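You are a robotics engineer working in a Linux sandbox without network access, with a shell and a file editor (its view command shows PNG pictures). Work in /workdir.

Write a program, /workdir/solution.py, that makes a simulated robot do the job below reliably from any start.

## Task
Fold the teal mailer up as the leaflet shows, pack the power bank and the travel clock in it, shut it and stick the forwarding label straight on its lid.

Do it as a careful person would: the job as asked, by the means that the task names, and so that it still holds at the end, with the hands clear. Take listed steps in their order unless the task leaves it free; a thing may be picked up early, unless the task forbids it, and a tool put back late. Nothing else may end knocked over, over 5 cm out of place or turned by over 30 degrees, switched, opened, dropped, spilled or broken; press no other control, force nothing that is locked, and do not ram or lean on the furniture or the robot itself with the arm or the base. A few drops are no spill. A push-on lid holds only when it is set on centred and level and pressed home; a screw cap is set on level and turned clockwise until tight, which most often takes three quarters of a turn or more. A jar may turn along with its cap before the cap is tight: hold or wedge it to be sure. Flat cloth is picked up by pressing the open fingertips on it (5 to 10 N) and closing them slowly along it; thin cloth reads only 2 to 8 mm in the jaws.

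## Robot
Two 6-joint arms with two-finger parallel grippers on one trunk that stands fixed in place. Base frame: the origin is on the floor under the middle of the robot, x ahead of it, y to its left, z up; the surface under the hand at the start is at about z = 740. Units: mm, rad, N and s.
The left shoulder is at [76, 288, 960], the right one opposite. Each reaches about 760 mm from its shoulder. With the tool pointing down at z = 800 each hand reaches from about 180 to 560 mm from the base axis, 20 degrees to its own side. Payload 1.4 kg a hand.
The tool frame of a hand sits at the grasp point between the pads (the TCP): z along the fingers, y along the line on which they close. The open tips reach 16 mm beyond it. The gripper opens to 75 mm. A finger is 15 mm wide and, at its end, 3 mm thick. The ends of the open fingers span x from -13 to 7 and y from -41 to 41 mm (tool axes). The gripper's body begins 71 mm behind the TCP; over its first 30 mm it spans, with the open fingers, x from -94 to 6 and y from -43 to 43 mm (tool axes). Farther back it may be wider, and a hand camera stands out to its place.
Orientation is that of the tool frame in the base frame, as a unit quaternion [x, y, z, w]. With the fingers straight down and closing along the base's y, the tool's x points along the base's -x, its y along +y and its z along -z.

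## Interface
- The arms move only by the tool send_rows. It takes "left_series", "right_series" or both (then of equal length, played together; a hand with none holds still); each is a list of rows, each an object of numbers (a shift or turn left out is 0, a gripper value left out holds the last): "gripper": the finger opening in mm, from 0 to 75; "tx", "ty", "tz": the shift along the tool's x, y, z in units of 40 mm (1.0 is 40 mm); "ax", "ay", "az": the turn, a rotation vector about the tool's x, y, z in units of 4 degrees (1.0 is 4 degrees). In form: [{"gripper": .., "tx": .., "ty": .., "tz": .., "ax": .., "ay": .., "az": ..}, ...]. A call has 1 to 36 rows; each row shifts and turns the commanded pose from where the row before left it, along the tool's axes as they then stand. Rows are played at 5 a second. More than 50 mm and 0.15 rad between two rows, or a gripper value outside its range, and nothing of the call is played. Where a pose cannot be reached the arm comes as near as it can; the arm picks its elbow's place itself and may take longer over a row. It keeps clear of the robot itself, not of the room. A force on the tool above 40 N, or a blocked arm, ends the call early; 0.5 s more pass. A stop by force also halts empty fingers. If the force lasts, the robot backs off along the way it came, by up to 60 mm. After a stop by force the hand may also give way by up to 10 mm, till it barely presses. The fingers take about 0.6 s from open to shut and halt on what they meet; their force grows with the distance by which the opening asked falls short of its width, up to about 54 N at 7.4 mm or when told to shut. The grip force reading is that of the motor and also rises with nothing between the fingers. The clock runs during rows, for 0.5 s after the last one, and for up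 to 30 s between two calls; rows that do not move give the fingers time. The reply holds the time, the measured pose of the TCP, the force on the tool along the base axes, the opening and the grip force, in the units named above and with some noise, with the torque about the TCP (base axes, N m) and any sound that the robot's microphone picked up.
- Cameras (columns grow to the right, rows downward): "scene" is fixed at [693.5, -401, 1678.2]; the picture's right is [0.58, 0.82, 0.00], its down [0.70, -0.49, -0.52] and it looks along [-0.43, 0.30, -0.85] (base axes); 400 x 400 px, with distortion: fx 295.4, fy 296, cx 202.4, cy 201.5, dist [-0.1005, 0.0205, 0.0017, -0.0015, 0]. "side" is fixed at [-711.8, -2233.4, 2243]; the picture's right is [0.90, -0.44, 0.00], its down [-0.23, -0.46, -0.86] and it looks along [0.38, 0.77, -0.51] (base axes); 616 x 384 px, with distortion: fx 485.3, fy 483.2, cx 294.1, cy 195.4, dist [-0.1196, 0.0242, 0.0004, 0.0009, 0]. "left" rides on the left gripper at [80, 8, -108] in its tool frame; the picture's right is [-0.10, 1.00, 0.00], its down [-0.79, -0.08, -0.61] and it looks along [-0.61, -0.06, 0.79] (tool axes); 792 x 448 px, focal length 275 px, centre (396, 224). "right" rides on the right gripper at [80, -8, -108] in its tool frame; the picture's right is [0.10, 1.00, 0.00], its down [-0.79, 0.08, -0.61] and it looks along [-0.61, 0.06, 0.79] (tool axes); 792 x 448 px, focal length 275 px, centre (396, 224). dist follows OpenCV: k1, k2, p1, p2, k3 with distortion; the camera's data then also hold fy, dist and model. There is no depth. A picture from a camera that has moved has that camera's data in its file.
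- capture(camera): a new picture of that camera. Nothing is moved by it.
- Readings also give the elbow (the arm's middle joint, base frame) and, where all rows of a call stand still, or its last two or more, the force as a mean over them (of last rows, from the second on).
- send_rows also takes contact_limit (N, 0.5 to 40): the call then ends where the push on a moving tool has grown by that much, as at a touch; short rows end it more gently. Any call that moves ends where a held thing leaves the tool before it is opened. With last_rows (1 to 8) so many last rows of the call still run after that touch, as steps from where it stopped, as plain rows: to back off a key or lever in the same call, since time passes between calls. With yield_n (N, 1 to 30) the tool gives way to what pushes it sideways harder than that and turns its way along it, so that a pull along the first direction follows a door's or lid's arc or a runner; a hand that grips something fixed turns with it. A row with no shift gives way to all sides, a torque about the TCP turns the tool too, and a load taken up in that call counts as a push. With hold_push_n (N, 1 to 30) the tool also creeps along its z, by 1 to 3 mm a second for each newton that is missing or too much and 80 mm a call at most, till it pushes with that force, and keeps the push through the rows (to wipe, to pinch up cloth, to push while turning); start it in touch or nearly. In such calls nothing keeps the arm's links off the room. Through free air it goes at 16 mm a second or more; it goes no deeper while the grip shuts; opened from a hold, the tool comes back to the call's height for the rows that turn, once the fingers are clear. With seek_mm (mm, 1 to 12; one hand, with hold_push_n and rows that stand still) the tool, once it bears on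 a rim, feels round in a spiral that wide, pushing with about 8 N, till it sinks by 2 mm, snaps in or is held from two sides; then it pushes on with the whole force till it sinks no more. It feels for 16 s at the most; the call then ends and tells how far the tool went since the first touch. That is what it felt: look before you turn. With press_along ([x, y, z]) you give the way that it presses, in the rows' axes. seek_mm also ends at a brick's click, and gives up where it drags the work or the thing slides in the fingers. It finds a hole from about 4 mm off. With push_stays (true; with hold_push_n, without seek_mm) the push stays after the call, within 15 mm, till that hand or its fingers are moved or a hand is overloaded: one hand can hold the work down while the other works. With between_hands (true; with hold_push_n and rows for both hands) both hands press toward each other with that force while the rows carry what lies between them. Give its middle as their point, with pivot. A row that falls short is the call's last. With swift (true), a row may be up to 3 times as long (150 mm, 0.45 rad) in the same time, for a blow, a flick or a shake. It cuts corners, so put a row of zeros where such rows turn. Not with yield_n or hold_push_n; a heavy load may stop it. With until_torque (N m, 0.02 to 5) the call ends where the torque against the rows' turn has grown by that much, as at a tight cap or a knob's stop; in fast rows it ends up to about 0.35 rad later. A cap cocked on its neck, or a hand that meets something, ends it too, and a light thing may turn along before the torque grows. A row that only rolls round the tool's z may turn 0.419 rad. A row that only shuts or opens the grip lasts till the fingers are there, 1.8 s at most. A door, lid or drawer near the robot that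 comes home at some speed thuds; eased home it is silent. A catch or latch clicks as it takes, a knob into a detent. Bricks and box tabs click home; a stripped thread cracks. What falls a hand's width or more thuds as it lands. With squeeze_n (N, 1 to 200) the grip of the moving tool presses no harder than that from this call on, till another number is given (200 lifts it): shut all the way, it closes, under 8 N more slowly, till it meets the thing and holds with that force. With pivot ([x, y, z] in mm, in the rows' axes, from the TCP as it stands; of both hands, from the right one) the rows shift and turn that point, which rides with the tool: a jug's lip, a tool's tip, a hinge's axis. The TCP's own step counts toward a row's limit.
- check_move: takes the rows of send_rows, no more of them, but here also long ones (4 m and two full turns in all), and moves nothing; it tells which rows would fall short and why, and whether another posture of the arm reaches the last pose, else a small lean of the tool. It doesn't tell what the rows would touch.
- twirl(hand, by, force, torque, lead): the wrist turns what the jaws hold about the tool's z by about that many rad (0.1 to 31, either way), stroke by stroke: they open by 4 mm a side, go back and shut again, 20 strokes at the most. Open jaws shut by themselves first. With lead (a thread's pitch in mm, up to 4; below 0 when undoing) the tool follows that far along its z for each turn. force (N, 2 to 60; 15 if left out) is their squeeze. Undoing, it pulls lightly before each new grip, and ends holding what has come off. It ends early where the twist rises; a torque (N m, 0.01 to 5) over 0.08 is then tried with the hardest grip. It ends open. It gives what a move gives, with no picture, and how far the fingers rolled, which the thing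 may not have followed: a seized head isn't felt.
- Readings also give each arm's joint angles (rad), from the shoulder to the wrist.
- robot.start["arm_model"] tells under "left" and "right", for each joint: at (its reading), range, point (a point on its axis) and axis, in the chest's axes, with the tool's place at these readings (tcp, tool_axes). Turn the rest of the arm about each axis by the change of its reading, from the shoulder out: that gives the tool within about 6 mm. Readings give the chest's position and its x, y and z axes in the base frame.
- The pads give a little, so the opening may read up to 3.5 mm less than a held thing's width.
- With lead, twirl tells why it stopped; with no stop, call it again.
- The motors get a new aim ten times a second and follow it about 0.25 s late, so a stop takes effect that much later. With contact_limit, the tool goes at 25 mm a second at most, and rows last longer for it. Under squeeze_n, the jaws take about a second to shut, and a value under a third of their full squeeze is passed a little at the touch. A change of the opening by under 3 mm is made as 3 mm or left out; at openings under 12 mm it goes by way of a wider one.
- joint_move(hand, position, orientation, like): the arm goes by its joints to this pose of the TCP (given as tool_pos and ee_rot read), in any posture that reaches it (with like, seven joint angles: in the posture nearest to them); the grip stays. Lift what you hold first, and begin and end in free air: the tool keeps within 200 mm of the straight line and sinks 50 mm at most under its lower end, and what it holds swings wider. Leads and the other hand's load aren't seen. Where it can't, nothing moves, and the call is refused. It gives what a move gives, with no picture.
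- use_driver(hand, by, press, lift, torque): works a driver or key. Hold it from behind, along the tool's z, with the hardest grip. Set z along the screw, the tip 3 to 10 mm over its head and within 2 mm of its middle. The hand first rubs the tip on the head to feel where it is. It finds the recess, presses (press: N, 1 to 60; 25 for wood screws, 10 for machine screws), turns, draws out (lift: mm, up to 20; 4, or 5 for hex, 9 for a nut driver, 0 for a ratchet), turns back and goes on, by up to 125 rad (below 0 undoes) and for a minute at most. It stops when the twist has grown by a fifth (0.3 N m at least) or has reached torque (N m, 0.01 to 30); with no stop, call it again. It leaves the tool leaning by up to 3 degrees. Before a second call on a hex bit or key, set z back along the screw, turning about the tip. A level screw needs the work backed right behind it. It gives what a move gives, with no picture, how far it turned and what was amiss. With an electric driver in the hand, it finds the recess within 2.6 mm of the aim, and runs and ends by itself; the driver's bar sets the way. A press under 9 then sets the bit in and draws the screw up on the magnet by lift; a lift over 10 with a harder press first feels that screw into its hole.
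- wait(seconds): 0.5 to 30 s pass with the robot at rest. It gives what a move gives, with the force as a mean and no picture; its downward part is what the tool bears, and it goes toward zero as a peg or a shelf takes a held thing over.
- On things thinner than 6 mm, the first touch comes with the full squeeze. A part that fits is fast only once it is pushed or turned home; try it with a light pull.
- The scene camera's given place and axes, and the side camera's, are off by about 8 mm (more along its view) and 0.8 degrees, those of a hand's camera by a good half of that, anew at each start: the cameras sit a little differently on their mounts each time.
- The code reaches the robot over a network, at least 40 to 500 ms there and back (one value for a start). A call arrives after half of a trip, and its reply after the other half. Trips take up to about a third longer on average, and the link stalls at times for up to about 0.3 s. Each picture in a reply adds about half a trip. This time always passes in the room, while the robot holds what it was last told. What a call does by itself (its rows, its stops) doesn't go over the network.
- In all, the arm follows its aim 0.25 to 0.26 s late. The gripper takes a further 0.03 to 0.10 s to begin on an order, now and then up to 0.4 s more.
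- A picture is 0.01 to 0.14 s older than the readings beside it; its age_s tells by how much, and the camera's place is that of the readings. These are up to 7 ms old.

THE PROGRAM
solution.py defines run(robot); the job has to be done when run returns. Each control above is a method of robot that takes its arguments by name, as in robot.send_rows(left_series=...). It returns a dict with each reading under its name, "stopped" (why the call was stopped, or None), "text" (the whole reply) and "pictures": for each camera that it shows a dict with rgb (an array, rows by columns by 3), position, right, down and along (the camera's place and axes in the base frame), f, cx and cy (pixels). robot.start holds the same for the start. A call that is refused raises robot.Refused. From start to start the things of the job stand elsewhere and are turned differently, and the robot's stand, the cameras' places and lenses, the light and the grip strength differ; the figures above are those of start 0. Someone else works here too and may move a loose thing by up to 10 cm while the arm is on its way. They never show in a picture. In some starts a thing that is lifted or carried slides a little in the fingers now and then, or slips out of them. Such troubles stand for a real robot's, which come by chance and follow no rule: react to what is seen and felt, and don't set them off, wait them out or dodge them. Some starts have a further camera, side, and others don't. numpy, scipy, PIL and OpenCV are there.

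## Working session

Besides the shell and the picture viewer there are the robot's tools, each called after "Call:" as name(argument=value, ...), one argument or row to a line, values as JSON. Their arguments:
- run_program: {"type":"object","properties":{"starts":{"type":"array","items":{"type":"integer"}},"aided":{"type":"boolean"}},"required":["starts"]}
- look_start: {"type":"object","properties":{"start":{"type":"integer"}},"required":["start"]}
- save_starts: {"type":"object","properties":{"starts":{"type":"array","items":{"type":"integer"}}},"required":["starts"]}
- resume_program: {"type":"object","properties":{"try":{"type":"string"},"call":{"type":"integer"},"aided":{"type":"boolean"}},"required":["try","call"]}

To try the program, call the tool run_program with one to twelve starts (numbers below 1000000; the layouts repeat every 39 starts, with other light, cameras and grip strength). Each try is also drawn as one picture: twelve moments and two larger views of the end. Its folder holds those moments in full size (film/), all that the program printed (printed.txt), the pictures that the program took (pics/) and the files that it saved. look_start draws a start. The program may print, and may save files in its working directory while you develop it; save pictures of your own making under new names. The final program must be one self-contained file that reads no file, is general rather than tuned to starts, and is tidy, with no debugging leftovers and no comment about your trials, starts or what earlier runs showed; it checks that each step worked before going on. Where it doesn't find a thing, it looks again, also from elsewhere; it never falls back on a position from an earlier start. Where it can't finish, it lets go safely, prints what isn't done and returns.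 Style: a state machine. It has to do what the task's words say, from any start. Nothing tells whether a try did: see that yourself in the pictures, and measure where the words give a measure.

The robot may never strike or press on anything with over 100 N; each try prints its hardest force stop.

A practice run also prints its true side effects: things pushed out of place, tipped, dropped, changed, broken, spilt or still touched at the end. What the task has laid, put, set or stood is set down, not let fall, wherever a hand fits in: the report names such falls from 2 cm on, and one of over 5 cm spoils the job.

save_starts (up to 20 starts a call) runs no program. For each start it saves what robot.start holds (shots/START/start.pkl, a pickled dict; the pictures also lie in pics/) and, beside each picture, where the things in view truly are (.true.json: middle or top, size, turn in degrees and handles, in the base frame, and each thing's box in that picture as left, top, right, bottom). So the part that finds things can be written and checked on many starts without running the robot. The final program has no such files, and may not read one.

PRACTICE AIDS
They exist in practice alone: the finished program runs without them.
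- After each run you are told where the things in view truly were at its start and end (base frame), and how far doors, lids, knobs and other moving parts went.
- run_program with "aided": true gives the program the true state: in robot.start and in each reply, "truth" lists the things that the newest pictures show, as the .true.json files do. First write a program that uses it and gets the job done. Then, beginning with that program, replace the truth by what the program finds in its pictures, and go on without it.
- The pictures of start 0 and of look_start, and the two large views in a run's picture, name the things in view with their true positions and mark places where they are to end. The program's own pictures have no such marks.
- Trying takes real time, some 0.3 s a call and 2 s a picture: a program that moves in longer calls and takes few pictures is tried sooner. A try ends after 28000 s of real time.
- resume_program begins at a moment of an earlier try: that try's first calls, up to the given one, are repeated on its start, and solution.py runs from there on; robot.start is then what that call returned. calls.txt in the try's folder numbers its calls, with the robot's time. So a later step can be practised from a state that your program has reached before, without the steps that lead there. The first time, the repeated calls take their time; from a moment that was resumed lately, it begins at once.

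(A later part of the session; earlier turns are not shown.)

```bash
cd /workdir; sed -n '/== CURL_WINGS/,$p' runs/125_start67/dev.txt | cut -c1-200 | head -80
```

```text
595 == CURL_WINGS cpu 113 clock 1574
595  take r side=-1 lean=30 along=-20 m=21
601   look r 367 0.73 [ 438.2   14.5 -132.9] d[  1. -17.  -3.] f=90 b=88 lid=-5 tuck=57
613  carry [ 434.5   15.6 -133.2] [430.   0. -50.] [429.4  -0.9 -49.9]
614  stroke l side=1 lean=-20 along=-165 first=0 last=0 m=16
616   look l 385 0.87 [429.   -5.6 -50. ] d[ -1. -19.  -3.] f=89 b=88 lid=-5 tuck=57 tL=78
633   look l 214 0.79 [429.2  -4.6 -50.1] d[ -1. -18.  -3.] f=86(90) b=89 lid=-6 tuck=54 wL=84(90) tL=78(82)
633 == CURL_WINGS cpu 116 clock 1659
635  carry [429.2  -4.6 -50.1] [ 430.    0. -130.] [ 429.6    1.5 -129.5]
635  take l side=1 lean=45 along=20 m=11
641   look l 344 0.71 [ 428.     0.7 -129.2] d[ -3. -18.  -3.] f=89 b=89 lid=-6 tuck=53(57) wL=83?(90)
649  stroke r side=-1 lean=-20 along=165 first=0 last=0 m=17
651   look r 340 0.93 [ 430.2    4.8 -128.7] d[ -1. -14.  -3.] f=88 b=89 lid=-6 tuck=53 wL=82?(90)
667   look r 218 0.79 [ 433.9    5.7 -128.6] d[ -0. -14.  -3.] t[ 0.1  0.6 -1. ] f=87(90) b=89 lid=-5 tuck=53 wR=84(88) wL=83?(90)
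667 == CURL_WINGS cpu 119 clock 1742
670   look r 130 0.90 [ 433.1    4.8 -128.8] d[ -1. -16.  -3.] t[-0.4  0.6 -1. ] f=87 b=89 lid=-5 tuck=55 wR=87 wL=89
670 == SHUT cpu 119 clock 1752
674  stroke r side=-1 lean=30 along=-25 m=10
676   look r 201 0.92 [ 432.     9.  -128.3] d[ -1. -12.  -3.] f=87 b=89 lid=-5 tuck=55 wR=89 wL=89
691   spy over o[-11.2  -2.2  14. ] [ 20.6  36.7 152.1] w 60.2 F [-1.6  2.5  1.2] [434.0, 21.0, 741.0] -125.0 0 b=91 tuck=94 wL=90 wR=88 
697   spy shut o[-6.2  0.9  7.3] [ 20.6  31.3 136.1] w 49.0 F [ 4.1 -3.6  1.8] [429.0, 25.0, 741.0] -125.0 0 b=91 lid=6 tuck=122 wL=90 wR=88 
707   spy swing o[ -1.4 -22.    0.1] [ 19.7  -6.8 101.8] w 49.0 F [-4.7  3.   2.8] [415.0, 45.0, 741.0] -129.0 0 b=91 f=90 lid=10 tuck=126 wL=90 wR=88 
717   spy lower o[  3.8  -9.3 -19.6] [ 19.  -16.3  87.9] w 49.6 F [ 2.7 -5.2 14. ] [411.0, 45.0, 744.0] -130.0 3 b=90 f=90 lid=33 tuck=122 wL=90 wR=88 
   !! 728 stopped in row 4 (right hand): the held thing left the tool; the commanded pose is now the measured one
   !! 730 stopped in row 4 (right hand): the held thing left the tool; the commanded pose is now the measured one
731 XX something holds the right hand back shut:2833 follow:3106 follow:2188
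732   spy at trouble [416.0, 45.0, 758.0] -128.0 17 b=88 f=90 lid=49 tuck=82 wL=90 wR=88 
732 == RECOVER cpu 121 clock 1884
745   look l 316 0.83 [ 429.     0.9 -114.3] d[  3. -21.  -3.] f=88 b=89 lid=90? tuck=90?(76) wR=89? wL=89?
745   look r 242 0.82 [ 429.6    7.2 -114.1] d[  4. -15.  -3.] f=88 b=89 lid=86 tuck=88(76) wR=89? wL=89?
745   look l 358 0.67 [ 428.7    3.7 -113.7] d[  3. -18.  -3.] f=88 b=89 lid=86 tuck=88(76) wR=89? wL=66(90)
745   look r 215 0.77 [ 428.4    7.1 -113.4] d[  2. -15.  -2.] f=88 b=89 lid=86 tuck=88(76) wR=89? wL=66(90)
745 == SHUT cpu 123 clock 1911
745 == PEEL_LABEL cpu 123 clock 1911
750   spot forwarding label [494.8 295. ] -172 [481.0, 314.0, 815.0] -80.0
767 == LAY_LABEL cpu 125 clock 1969
767  stroke l slope=30 side=-1 lean=0 along=42 m=22
774   look r 195 0.06 NO
774   look r 136 0.10 NO
774   look r 53 0.48 NO
774   label [-6.4 -4.5] -1.5 true [-131.8   16.4  120. ] -5.0
779  stroke r x=17 y=13 facing=300 lean=15 m=9
779  take r x=17 y=13 facing=300 lean=15 m=9
781   look r 160 0.01 NO
781   look r 113 0.04 NO
781   look r 56 0.76 [ 359.8 -102.6 -130.7] d[-36.  19. -32.] f=88 b=89 lid=86?(28) tuck=88?(78) wR=89? wL=66?(90)
781 XX the mailer has moved lay_label:2908 take:3090 take:2230 approach:2212
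782   spy at trouble [396.0, -122.0, 741.0] -99.0 0 b=90 f=90 lid=28 tuck=78 wL=90 wR=88 [-133.1    3.2   63. ] -10.0
782 == RECOVER cpu 128 clock 2006
793   look r 170 0.14 NO
793   look r 174 0.19 NO
793   look r 311 0.41 NO
793   look r 284 0.10 NO
793   look r 258 0.22 NO
793   look r 276 0.64 NO
793 XX the mailer does not look as it should recover:2976
794   spy at trouble [396.0, -122.0, 741.0] -99.0 0 b=90 f=90 lid=28 tuck=78 wL=90 wR=88 
794 == RECOVER cpu 130 clock 2042
801   look r 165 0.14 NO
801   look r 172 0.19 NO
801   look r 313 0.74 [ 390.2 -136.3 -101.6] d[ -6. -14.  -3.] f=88 b=89 lid=86?(28) tuck=88?(78) wR=89? wL=66?(90) tL=78
801   look r 316 0.63 [ 391.  -133.2 -101.7] d[ -5. -11.  -3.] f=88 b=89 lid=89(28) tuck=90(78) wR=72(88) wL=66?(90)
801 == LAY_LABEL cpu 132 clock 2063
801 XX the left hand has no room for its stroke lay_label:2895 choose:3085 choose:2202
802   spy at trouble [396.0, -122.0, 741.0] -99.0 0 b=90 f=90 lid=28 tuck=78 wL=90 wR=88 [-416.  -288.6  185. ] -78.0
802 == RECOVER cpu 132 clock 2063
809   look r 309 0.75 [ 390.  -135.7 -101.6] d[ -6. -14.  -3.] f=88 b=89 lid=89?(28) tuck=90?(78) wR=72?(88) wL=66?(90)
809   look r 281 0.65 [ 390.6 -132.9 -101.7] d[ -5. -11.  -3.] f=88 b=89 lid=89(28) tuck=90?(78) wR=72(88) wL=66?(90)
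809 == LAY_LABEL cpu 132 clock 2083
809 XX the left hand has no room for its stroke lay_label:2895 choose:3085 choose:2202
810   spy at trouble [396.0, -122.0, 741.0] -99.0 0 b=90 f=90 lid=28 tuck=78 wL=90 wR=88 [-416.1 -287.6  186. ] -78.0
810 == RECOVER cpu 132 clock 2083
817   look r 306 0.74 [ 390.3 -135.6 -101.6] d[ -6. -14.  -3.] f=88 b=89 lid=89?(28) tuck=90?(78) wR=72?(88) wL=66?(90) tL=78
817   look r 281 0.65 [ 391.1 -133.2 -101.9] d[ -5. -11.  -3.] f=88 b=89 lid=87(28) tuck=90?(78) wR=71(88) wL=66?(90)
817 == LAY_LABEL cpu 133 clock 2103
817 XX the left hand has no room for its stroke lay_label:2895 choose:3085 choose:2202
818   spy at trouble [396.0, -122.0, 741.0] -99.0 0 b=90 f=90 lid=28 tuck=78 wL=90 wR=88 [-416.1 -287.6  186. ] -77.0
818 == RECOVER cpu 133 clock 2103
825   look r 307 0.74 [ 389.9 -135.1 -101.4] d[ -6. -13.  -2.] f=88 b=89 lid=87?(28) tuck=90?(78) wR=71?(88) wL=66?(90) tL=78
825   look r 286 0.65 [ 391.4 -133.  -101.8] d[ -5. -11.  -3.] f=89 b=89 lid=90(28) tuck=91?(78) wR=72(88) wL=66?(90) tL=78
```

```bash
cd /workdir; wc -l src/*.py; cat exp.py; cat src/bench.py
```

```text
   285 src/bench.py
    55 src/body.py
   139 src/dev.py
   103 src/edges.py
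   244 src/estimate.py
   159 src/geom.py
   683 src/job.py
   146 src/kin.py
   150 src/model.py
   173 src/motion.py
   393 src/plan.py
    65 src/repertoire.py
   155 src/sight.py
   382 src/strokes.py
  3132 total
STOP=[]; Dev.SPY=['SHUT']; PATIENCE=6


# ---------------------------------------------------------------- looking, playing strokes and shifting the mailer

Load = namedtuple('Load', 'thing stroke points')


class Bench:
    """The robot at its table, with what it believes."""
    HOME = np.array([230.0, 330.0, 960.0])
    MOST_URGE = np.radians(12)
    OUTLOOKS = (((320, 230, 990), 10, 65), ((300, 170, 980), 0, -5), ((330, 260, 975), 0, -60))

    def __init__(self, robot):
        self.rig = Rig(robot)
        self.arms = self.rig.arms
        self.belief = Belief({hand: arm.model for hand, arm in self.arms.items()})
        self.planner = Planner(self.arms, self.belief)
        self.hold, self.anchor, self.latest = None, None, None
        self.loads = {}

    # ---- going about

    @property
    def free_hands(self):
        return [hand for hand in HANDS if hand not in self.loads and not (self.hold and self.hold.hand == hand)]

    def travel(self, hand, goal, opening):
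        arm, load = self.arms[hand], self.loads.get(hand)
        if arm.astray:
            with suppress(self.rig.robot.Refused):
                self.rig.stay(hand)
        path = self.planner.route(hand, goal, max(arm.width, 0 if load else opening), load and load.points)
        self.rig.play({hand: (arm.commands(path), None if load else opening)}, rest=2)

    def go_home(self, hand):
        goal = frame(DOWN, self.HOME * (1, SIDE[hand], 1))
        if apart(self.arms[hand].tool, goal)[0] > 30:
            self.travel(hand, goal, WIDE)

    def stand_back(self, hands=HANDS):
        for hand in hands:
            if hand in self.free_hands:
                self.go_home(hand)

    # ---- looking

    def overview(self):
        """Pictures of the whole table, from high above it."""
        shots = []
        for place, pitch, yaw in self.OUTLOOKS:
            goals = {hand: frame(rot_z(SIDE[hand] * yaw) @ rot_y(-pitch) @ DOWN, np.multiply(place, (1, SIDE[hand], 1)))
                     for hand in self.free_hands}
            self.rig.play({hand: self.rig.along(hand, goal, WIDE, step=28, angle=6) for hand, goal in goals.items()}, rest=3)
            shots += [self.rig.shot(hand) for hand in goals]
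        return shots

    def outlooks(self, hands, target, worth, **ranges):
        """Worth, hand and tool frame of some views of a target, the best first."""
        options = [(worth(shot), hand, tool) for hand in hands for tool, shot in self.planner.views(hand, target, **ranges)]
        return sorted(options, key=lambda option: -option[0])

    def view(self, outlooks):
        """Take a picture from the best of some outlooks."""
        if not outlooks:
            raise Setback('no camera can get a view')
        _, hand, tool = outlooks[0]
        self.travel(hand, tool, WIDE)
        return self.rig.shot(hand)

    def gaze(self, hand, target, nearest=180):
        """Take a picture of a target from as nearly above it as may be."""
        ranges = dict(steepness=(40, 88), distance=(nearest, 300))
        return self.view(self.outlooks([hand], target, lambda shot: unit(shot.camera[:3, 3] - target)[2], **ranges))

    def learn(self, shots, start=None, reaches=(16, 10, 6), least=0.62):
        """Fit the belief to pictures, if they bear it out."""
        mean, cov, found = self.belief.interpret(shots, start, reaches)
        agreement = np.concatenate([edges.agreement() for edges in found])
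        if len(agreement) >= 20 and agreement.mean() > least:
            self.belief.adopt(mean, cov)
            return True
        return False

    def locate(self, shot, reach, turns):
        """Find the mailer in a picture, within some reach and turns of where it is believed to be."""
        steps = np.arange(-reach, reach + 1, 50.0)
        start = self.belief.mean.copy()
        self.belief.aim(shot, start)
        place = cover([shot], self.belief.shape, self.belief.place + list(itertools.product(steps, steps, turns)))
        start[Belief.PLACE.start + np.array([0, 1, 5])] = place
        return self.learn([shot], start, (30, 20, 14, 9, 6), 0.68)

    def notice(self, shot, shift=2.0, twist=0.6):
        """Follow the mailer in a picture, however it has moved. Gives whether the picture made sense."""
        self.belief.loosen(shift, twist, 2.0)
        edges = len(self.belief.edges(shot, self.belief.mean).points)
        if edges < 25 or self.learn([shot]):
            return True
        before = self.belief.cov.copy()
        self.belief.loosen(12, 4, 10)
        if self.learn([shot], reaches=(28, 18, 12, 6), least=0.68):
            return True
        self.belief.loosen(60, 25, 0)
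        if edges > 120 and not self.hold and self.locate(shot, 100, (-30, 0, 30)):
            return True
        self.belief.cov = before
        return False

    def look(self, hand, shift=2.0, twist=0.6):
        """Look from where a hand is; if that makes no sense, look from elsewhere and come back."""
        arm = self.arms[hand]
        tool, opening = arm.tool, arm.opening
        if self.notice(self.rig.shot(hand), shift, twist):
            return
        place = self.belief.place
        if not any(self.notice(self.gaze(hand, self.belief.box()[:3, 3])) for _ in range(2)):
            raise Setback('the mailer does not look as it should')
        if self.belief.lies_at(place):
            self.travel(hand, tool, opening)

    def inspect(self, name, tolerance):
        """Whether looking makes the angle of a crease known to some degrees. A hand lets go if the other cannot see it."""
        panel = BLANK.index[name]
        weights = np.eye(Belief.SIZE)[Belief.SHAPE.start + panel]
        for attempt in range(4):
            if self.belief.doubt(name) <= tolerance:
                break
            target = apply(self.belief.box() @ BLANK.frames(self.belief.shape)[panel], (*BLANK.outlines[panel].mean(0), 0))
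            options = self.outlooks(self.free_hands, target, lambda shot: self.belief.gain(shot, weights), steepness=(20, 80), count=12)
            if self.hold and (attempt > 1 or not options or options[0][0] < self.belief.doubt(name) - tolerance):
                self.release()
            elif options:
                self.notice(self.view(options), 1, 0.3)
        return self.belief.doubt(name) <= tolerance

    # ---- strokes

    def leg(self, stroke, name, part=slice(None), openings=None, **options):
        leg, box = stroke.legs[name], self.belief.box()
        if openings is None and stroke.hand not in self.loads:
            openings = leg.openings[part]
        self.rig.move(stroke.hand, box @ leg.poses[part], openings, rotate(box[:3, :3], leg.forces[part]), leg.point, **options)

    def arrive(self, stroke, name, part=slice(None), tolerance=1.2, **options):
        """Play a leg and end exactly at its last pose."""
        leg = stroke.legs[name]
        self.leg(stroke, name, part, rest=2, **options)
        self.rig.settle(stroke.hand, self.belief.box() @ leg.poses[part][-1], leg.point, tolerance)

    def follow(self, stroke, name, part=slice(None), tolerance=4.0, most=22.0, offset=np.zeros(3), **options):
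        """Play a leg pose by pose, making up for how far the card holds the fingers back. Gives that amount."""
        leg, box, arm = stroke.legs[name], self.belief.box(), self.arms[stroke.hand]
        for pose, opening, force in list(zip(box @ leg.poses, leg.openings, rotate(box[:3, :3], leg.forces)))[part]:
            for _ in range(3):
                self.rig.move(stroke.hand, frame(None, offset) @ pose, opening, force, leg.point, step=7.5, **options)
                error = apply(pose, leg.point) - apply(arm.tool, leg.point)
                offset = offset + 0.8 * error
                offset *= min(1, most / np.linalg.norm(offset))
                if np.linalg.norm(error) < tolerance:
                    break
            if np.linalg.norm(error) > 32:
                raise Setback(f'something holds the {stroke.hand} hand back')
        return offset

    def press(self, stroke, name, **options):
        """Play a leg by its forces, never urging the hand or a joint far beyond what the fingers have met."""
        leg, box, arm = stroke.legs[name], self.belief.box(), self.arms[stroke.hand]
        for pose, force in zip(box @ leg.poses, rotate(box[:3, :3], leg.forces)):
            ahead = (apply(pose, leg.point) - apply(arm.tool, leg.point)) @ unit(force)
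            urges = self.rig.along(stroke.hand, frame(None, -max(ahead - 2, 0) * unit(force)) @ pose, None, force, leg.point)[0] - arm.q
            self.rig.play({stroke.hand: (arm.q + urges * min(1, self.MOST_URGE / np.abs(urges).max()), None)}, **options)

    def choose(self, families, hand, planned=None):
        stroke = self.planner.best(families, hand, planned)
        if stroke is None:
            raise Setback(f'the {hand} hand has no room for its stroke')
        return stroke

    def approach(self, stroke, tolerance=1.2):
        """Go to a stroke's start, look again, and come up close."""
        near, before, self.latest = stroke.legs['near'], self.belief.place, stroke
        self.stand_back([OTHER[stroke.hand]])
        self.travel(stroke.hand, self.belief.box() @ near.poses[0], near.openings[0])
        self.look(stroke.hand)
        if np.linalg.norm((self.belief.place - before) / (15, 15, 6)) > 1:
            raise Setback('the mailer has moved')
        stroke.reshape(self.belief.shape)
        self.arrive(stroke, 'near', slice(1, None), tolerance)

    def shut_on(self, hand, least, most):
        """Check that the shut fingers hold something of the right thickness."""
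        if self.arms[hand].width >= most:
            self.rig.pause(1.5)
        if not least < self.arms[hand].width < most:
            raise Setback(f'the {hand} fingers missed their hold')

    # ---- holding and shifting the mailer

    def take(self, hold):
        """Have a hand hold the mailer, by a wall between its fingers or by pressing on it."""
        if hold.same(self.hold):
            return
        self.release()
        self.approach(hold, 2 if 'in' in hold.legs else 3)
        box, arm = self.belief.box(), self.arms[hold.hand]
        self.anchor = box @ hold.legs['press'].poses[-1]
        if 'in' in hold.legs:
            self.arrive(hold, 'in', step=10)
            self.rig.grip(hold.hand, 0, rest=3, squeeze_n=200)
            self.shut_on(hold.hand, 1, 13)
            self.anchor = self.anchor @ inverse(box @ hold.legs['in'].poses[-1]) @ arm.tool
            self.belief.expect('front', hold.shapes[-1, BLANK.index['front']], 2)
            self.belief.lift(0, 1)
        else:
            self.leg(hold, 'press', rest=1)
        self.hold = hold

    def bear(self, share=1.0):
        """Bring the holding hand to its anchor, bearing down with a share of its push."""
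        leg = self.hold.legs['press']
        forces = share * np.c_[[0.4, 0.8, 1]] * leg.forces[-1]
        self.rig.move(self.hold.hand, [self.anchor] * 3, None, forces, leg.point, step=10, angle=3, rest=2)

    def steer(self, motion):
        """Move the held mailer from its place by a motion in the base frame, and keep it there."""
        goal = motion @ self.anchor
        self.rig.move(self.hold.hand, goal, step=8, angle=3, rest=2)
        self.rig.settle(self.hold.hand, goal)

    def release(self):
        if self.hold:
            hold, self.hold = self.hold, None
            self.rig.move(hold.hand, self.anchor, rest=1)
            if 'in' in hold.legs:
                self.rig.grip(hold.hand, 30)
                self.rig.move(hold.hand, backed(self.arms[hold.hand].tool, 65))
            else:
                self.rig.move(hold.hand, lifted(self.anchor, [10, 55]))
            self.belief.loosen(2, 0.6, 2)
            self.belief.lift(0, 0)

    def carry(self, place, handles, wanted):
        """Slide the mailer toward a place by one of its walls, as far as one hold can."""
        places = self.planner.passage(place)
        hold, count = self.planner.handle(handles, places, [self.hold, wanted])
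        self.take(hold)
        self.stand_back()
        grip = inverse(self.belief.box()) @ self.anchor
        goals = box_at(places[:count]) @ grip
        self.rig.move(hold.hand, goals, step=14, angle=4, rest=2)
        self.rig.settle(hold.hand, goals[-1])
        reached = self.arms[hold.hand].tool @ inverse(grip)
        self.belief.put((*reached[:2, 3], heading(reached[:3, 0])), 3, 1)
        self.belief.lift(0, 1)
        self.anchor = self.belief.box() @ grip

    def drag(self, place, friction=0.6, slip=0.2):
        """Drag the flat mailer toward a place under two fingertips, one stretch of the way."""
        self.release()
        start, places = self.belief.place, self.planner.passage(place)
        holds, count = self.planner.draggers(DRAGS, places)
        for hold in holds:
            if hold.gap_to(self.arms[OTHER[hold.hand]].balls) < 30:
                self.go_home(OTHER[hold.hand])
            self.travel(hold.hand, self.belief.box() @ hold.legs['near'].poses[0], 0)
        self.look(holds[0].hand)
        if not self.belief.lies_at(start):
            return
        start, places = self.belief.place, places[:count]
        track = np.concatenate([np.linspace(a, b, 4)[1:] for a, b in zip([start, *places], places)])
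        track, presses, pulls = start + (1 + slip) * (track - start), {}, {}
        for hold in holds:
            leg, arm = hold.legs['press'], self.arms[hold.hand]
            poses = box_at(np.r_[[start], track]) @ leg.poses[-1]
            steps = np.diff(apply(poses, leg.point), axis=0)
            forces = leg.forces[-1] - friction * leg.forces[-1, 2] * steps / np.maximum(np.linalg.norm(steps, axis=1, keepdims=True), 1.5)
            presses[hold.hand] = self.rig.along(hold.hand, self.belief.box() @ np.r_[hold.legs['near'].poses[1:], leg.poses],
                                                0, np.r_[[0 * UP], leg.forces], leg.point)
            pulls[hold.hand] = arm.joint_path(poses[1:]), forces, leg.point
        self.rig.play(presses, rest=1)
        self.belief.put(places[-1], 14, 5)
        self.rig.play({hand: (self.arms[hand].commands(*pull), None) for hand, pull in pulls.items()}, rest=2)
        self.rig.play({hand: self.rig.along(hand, lifted(arm.tool, [3, 12, 50])) for hand, arm in self.arms.items()}, rest=2)
        self.look(holds[0].hand)
```

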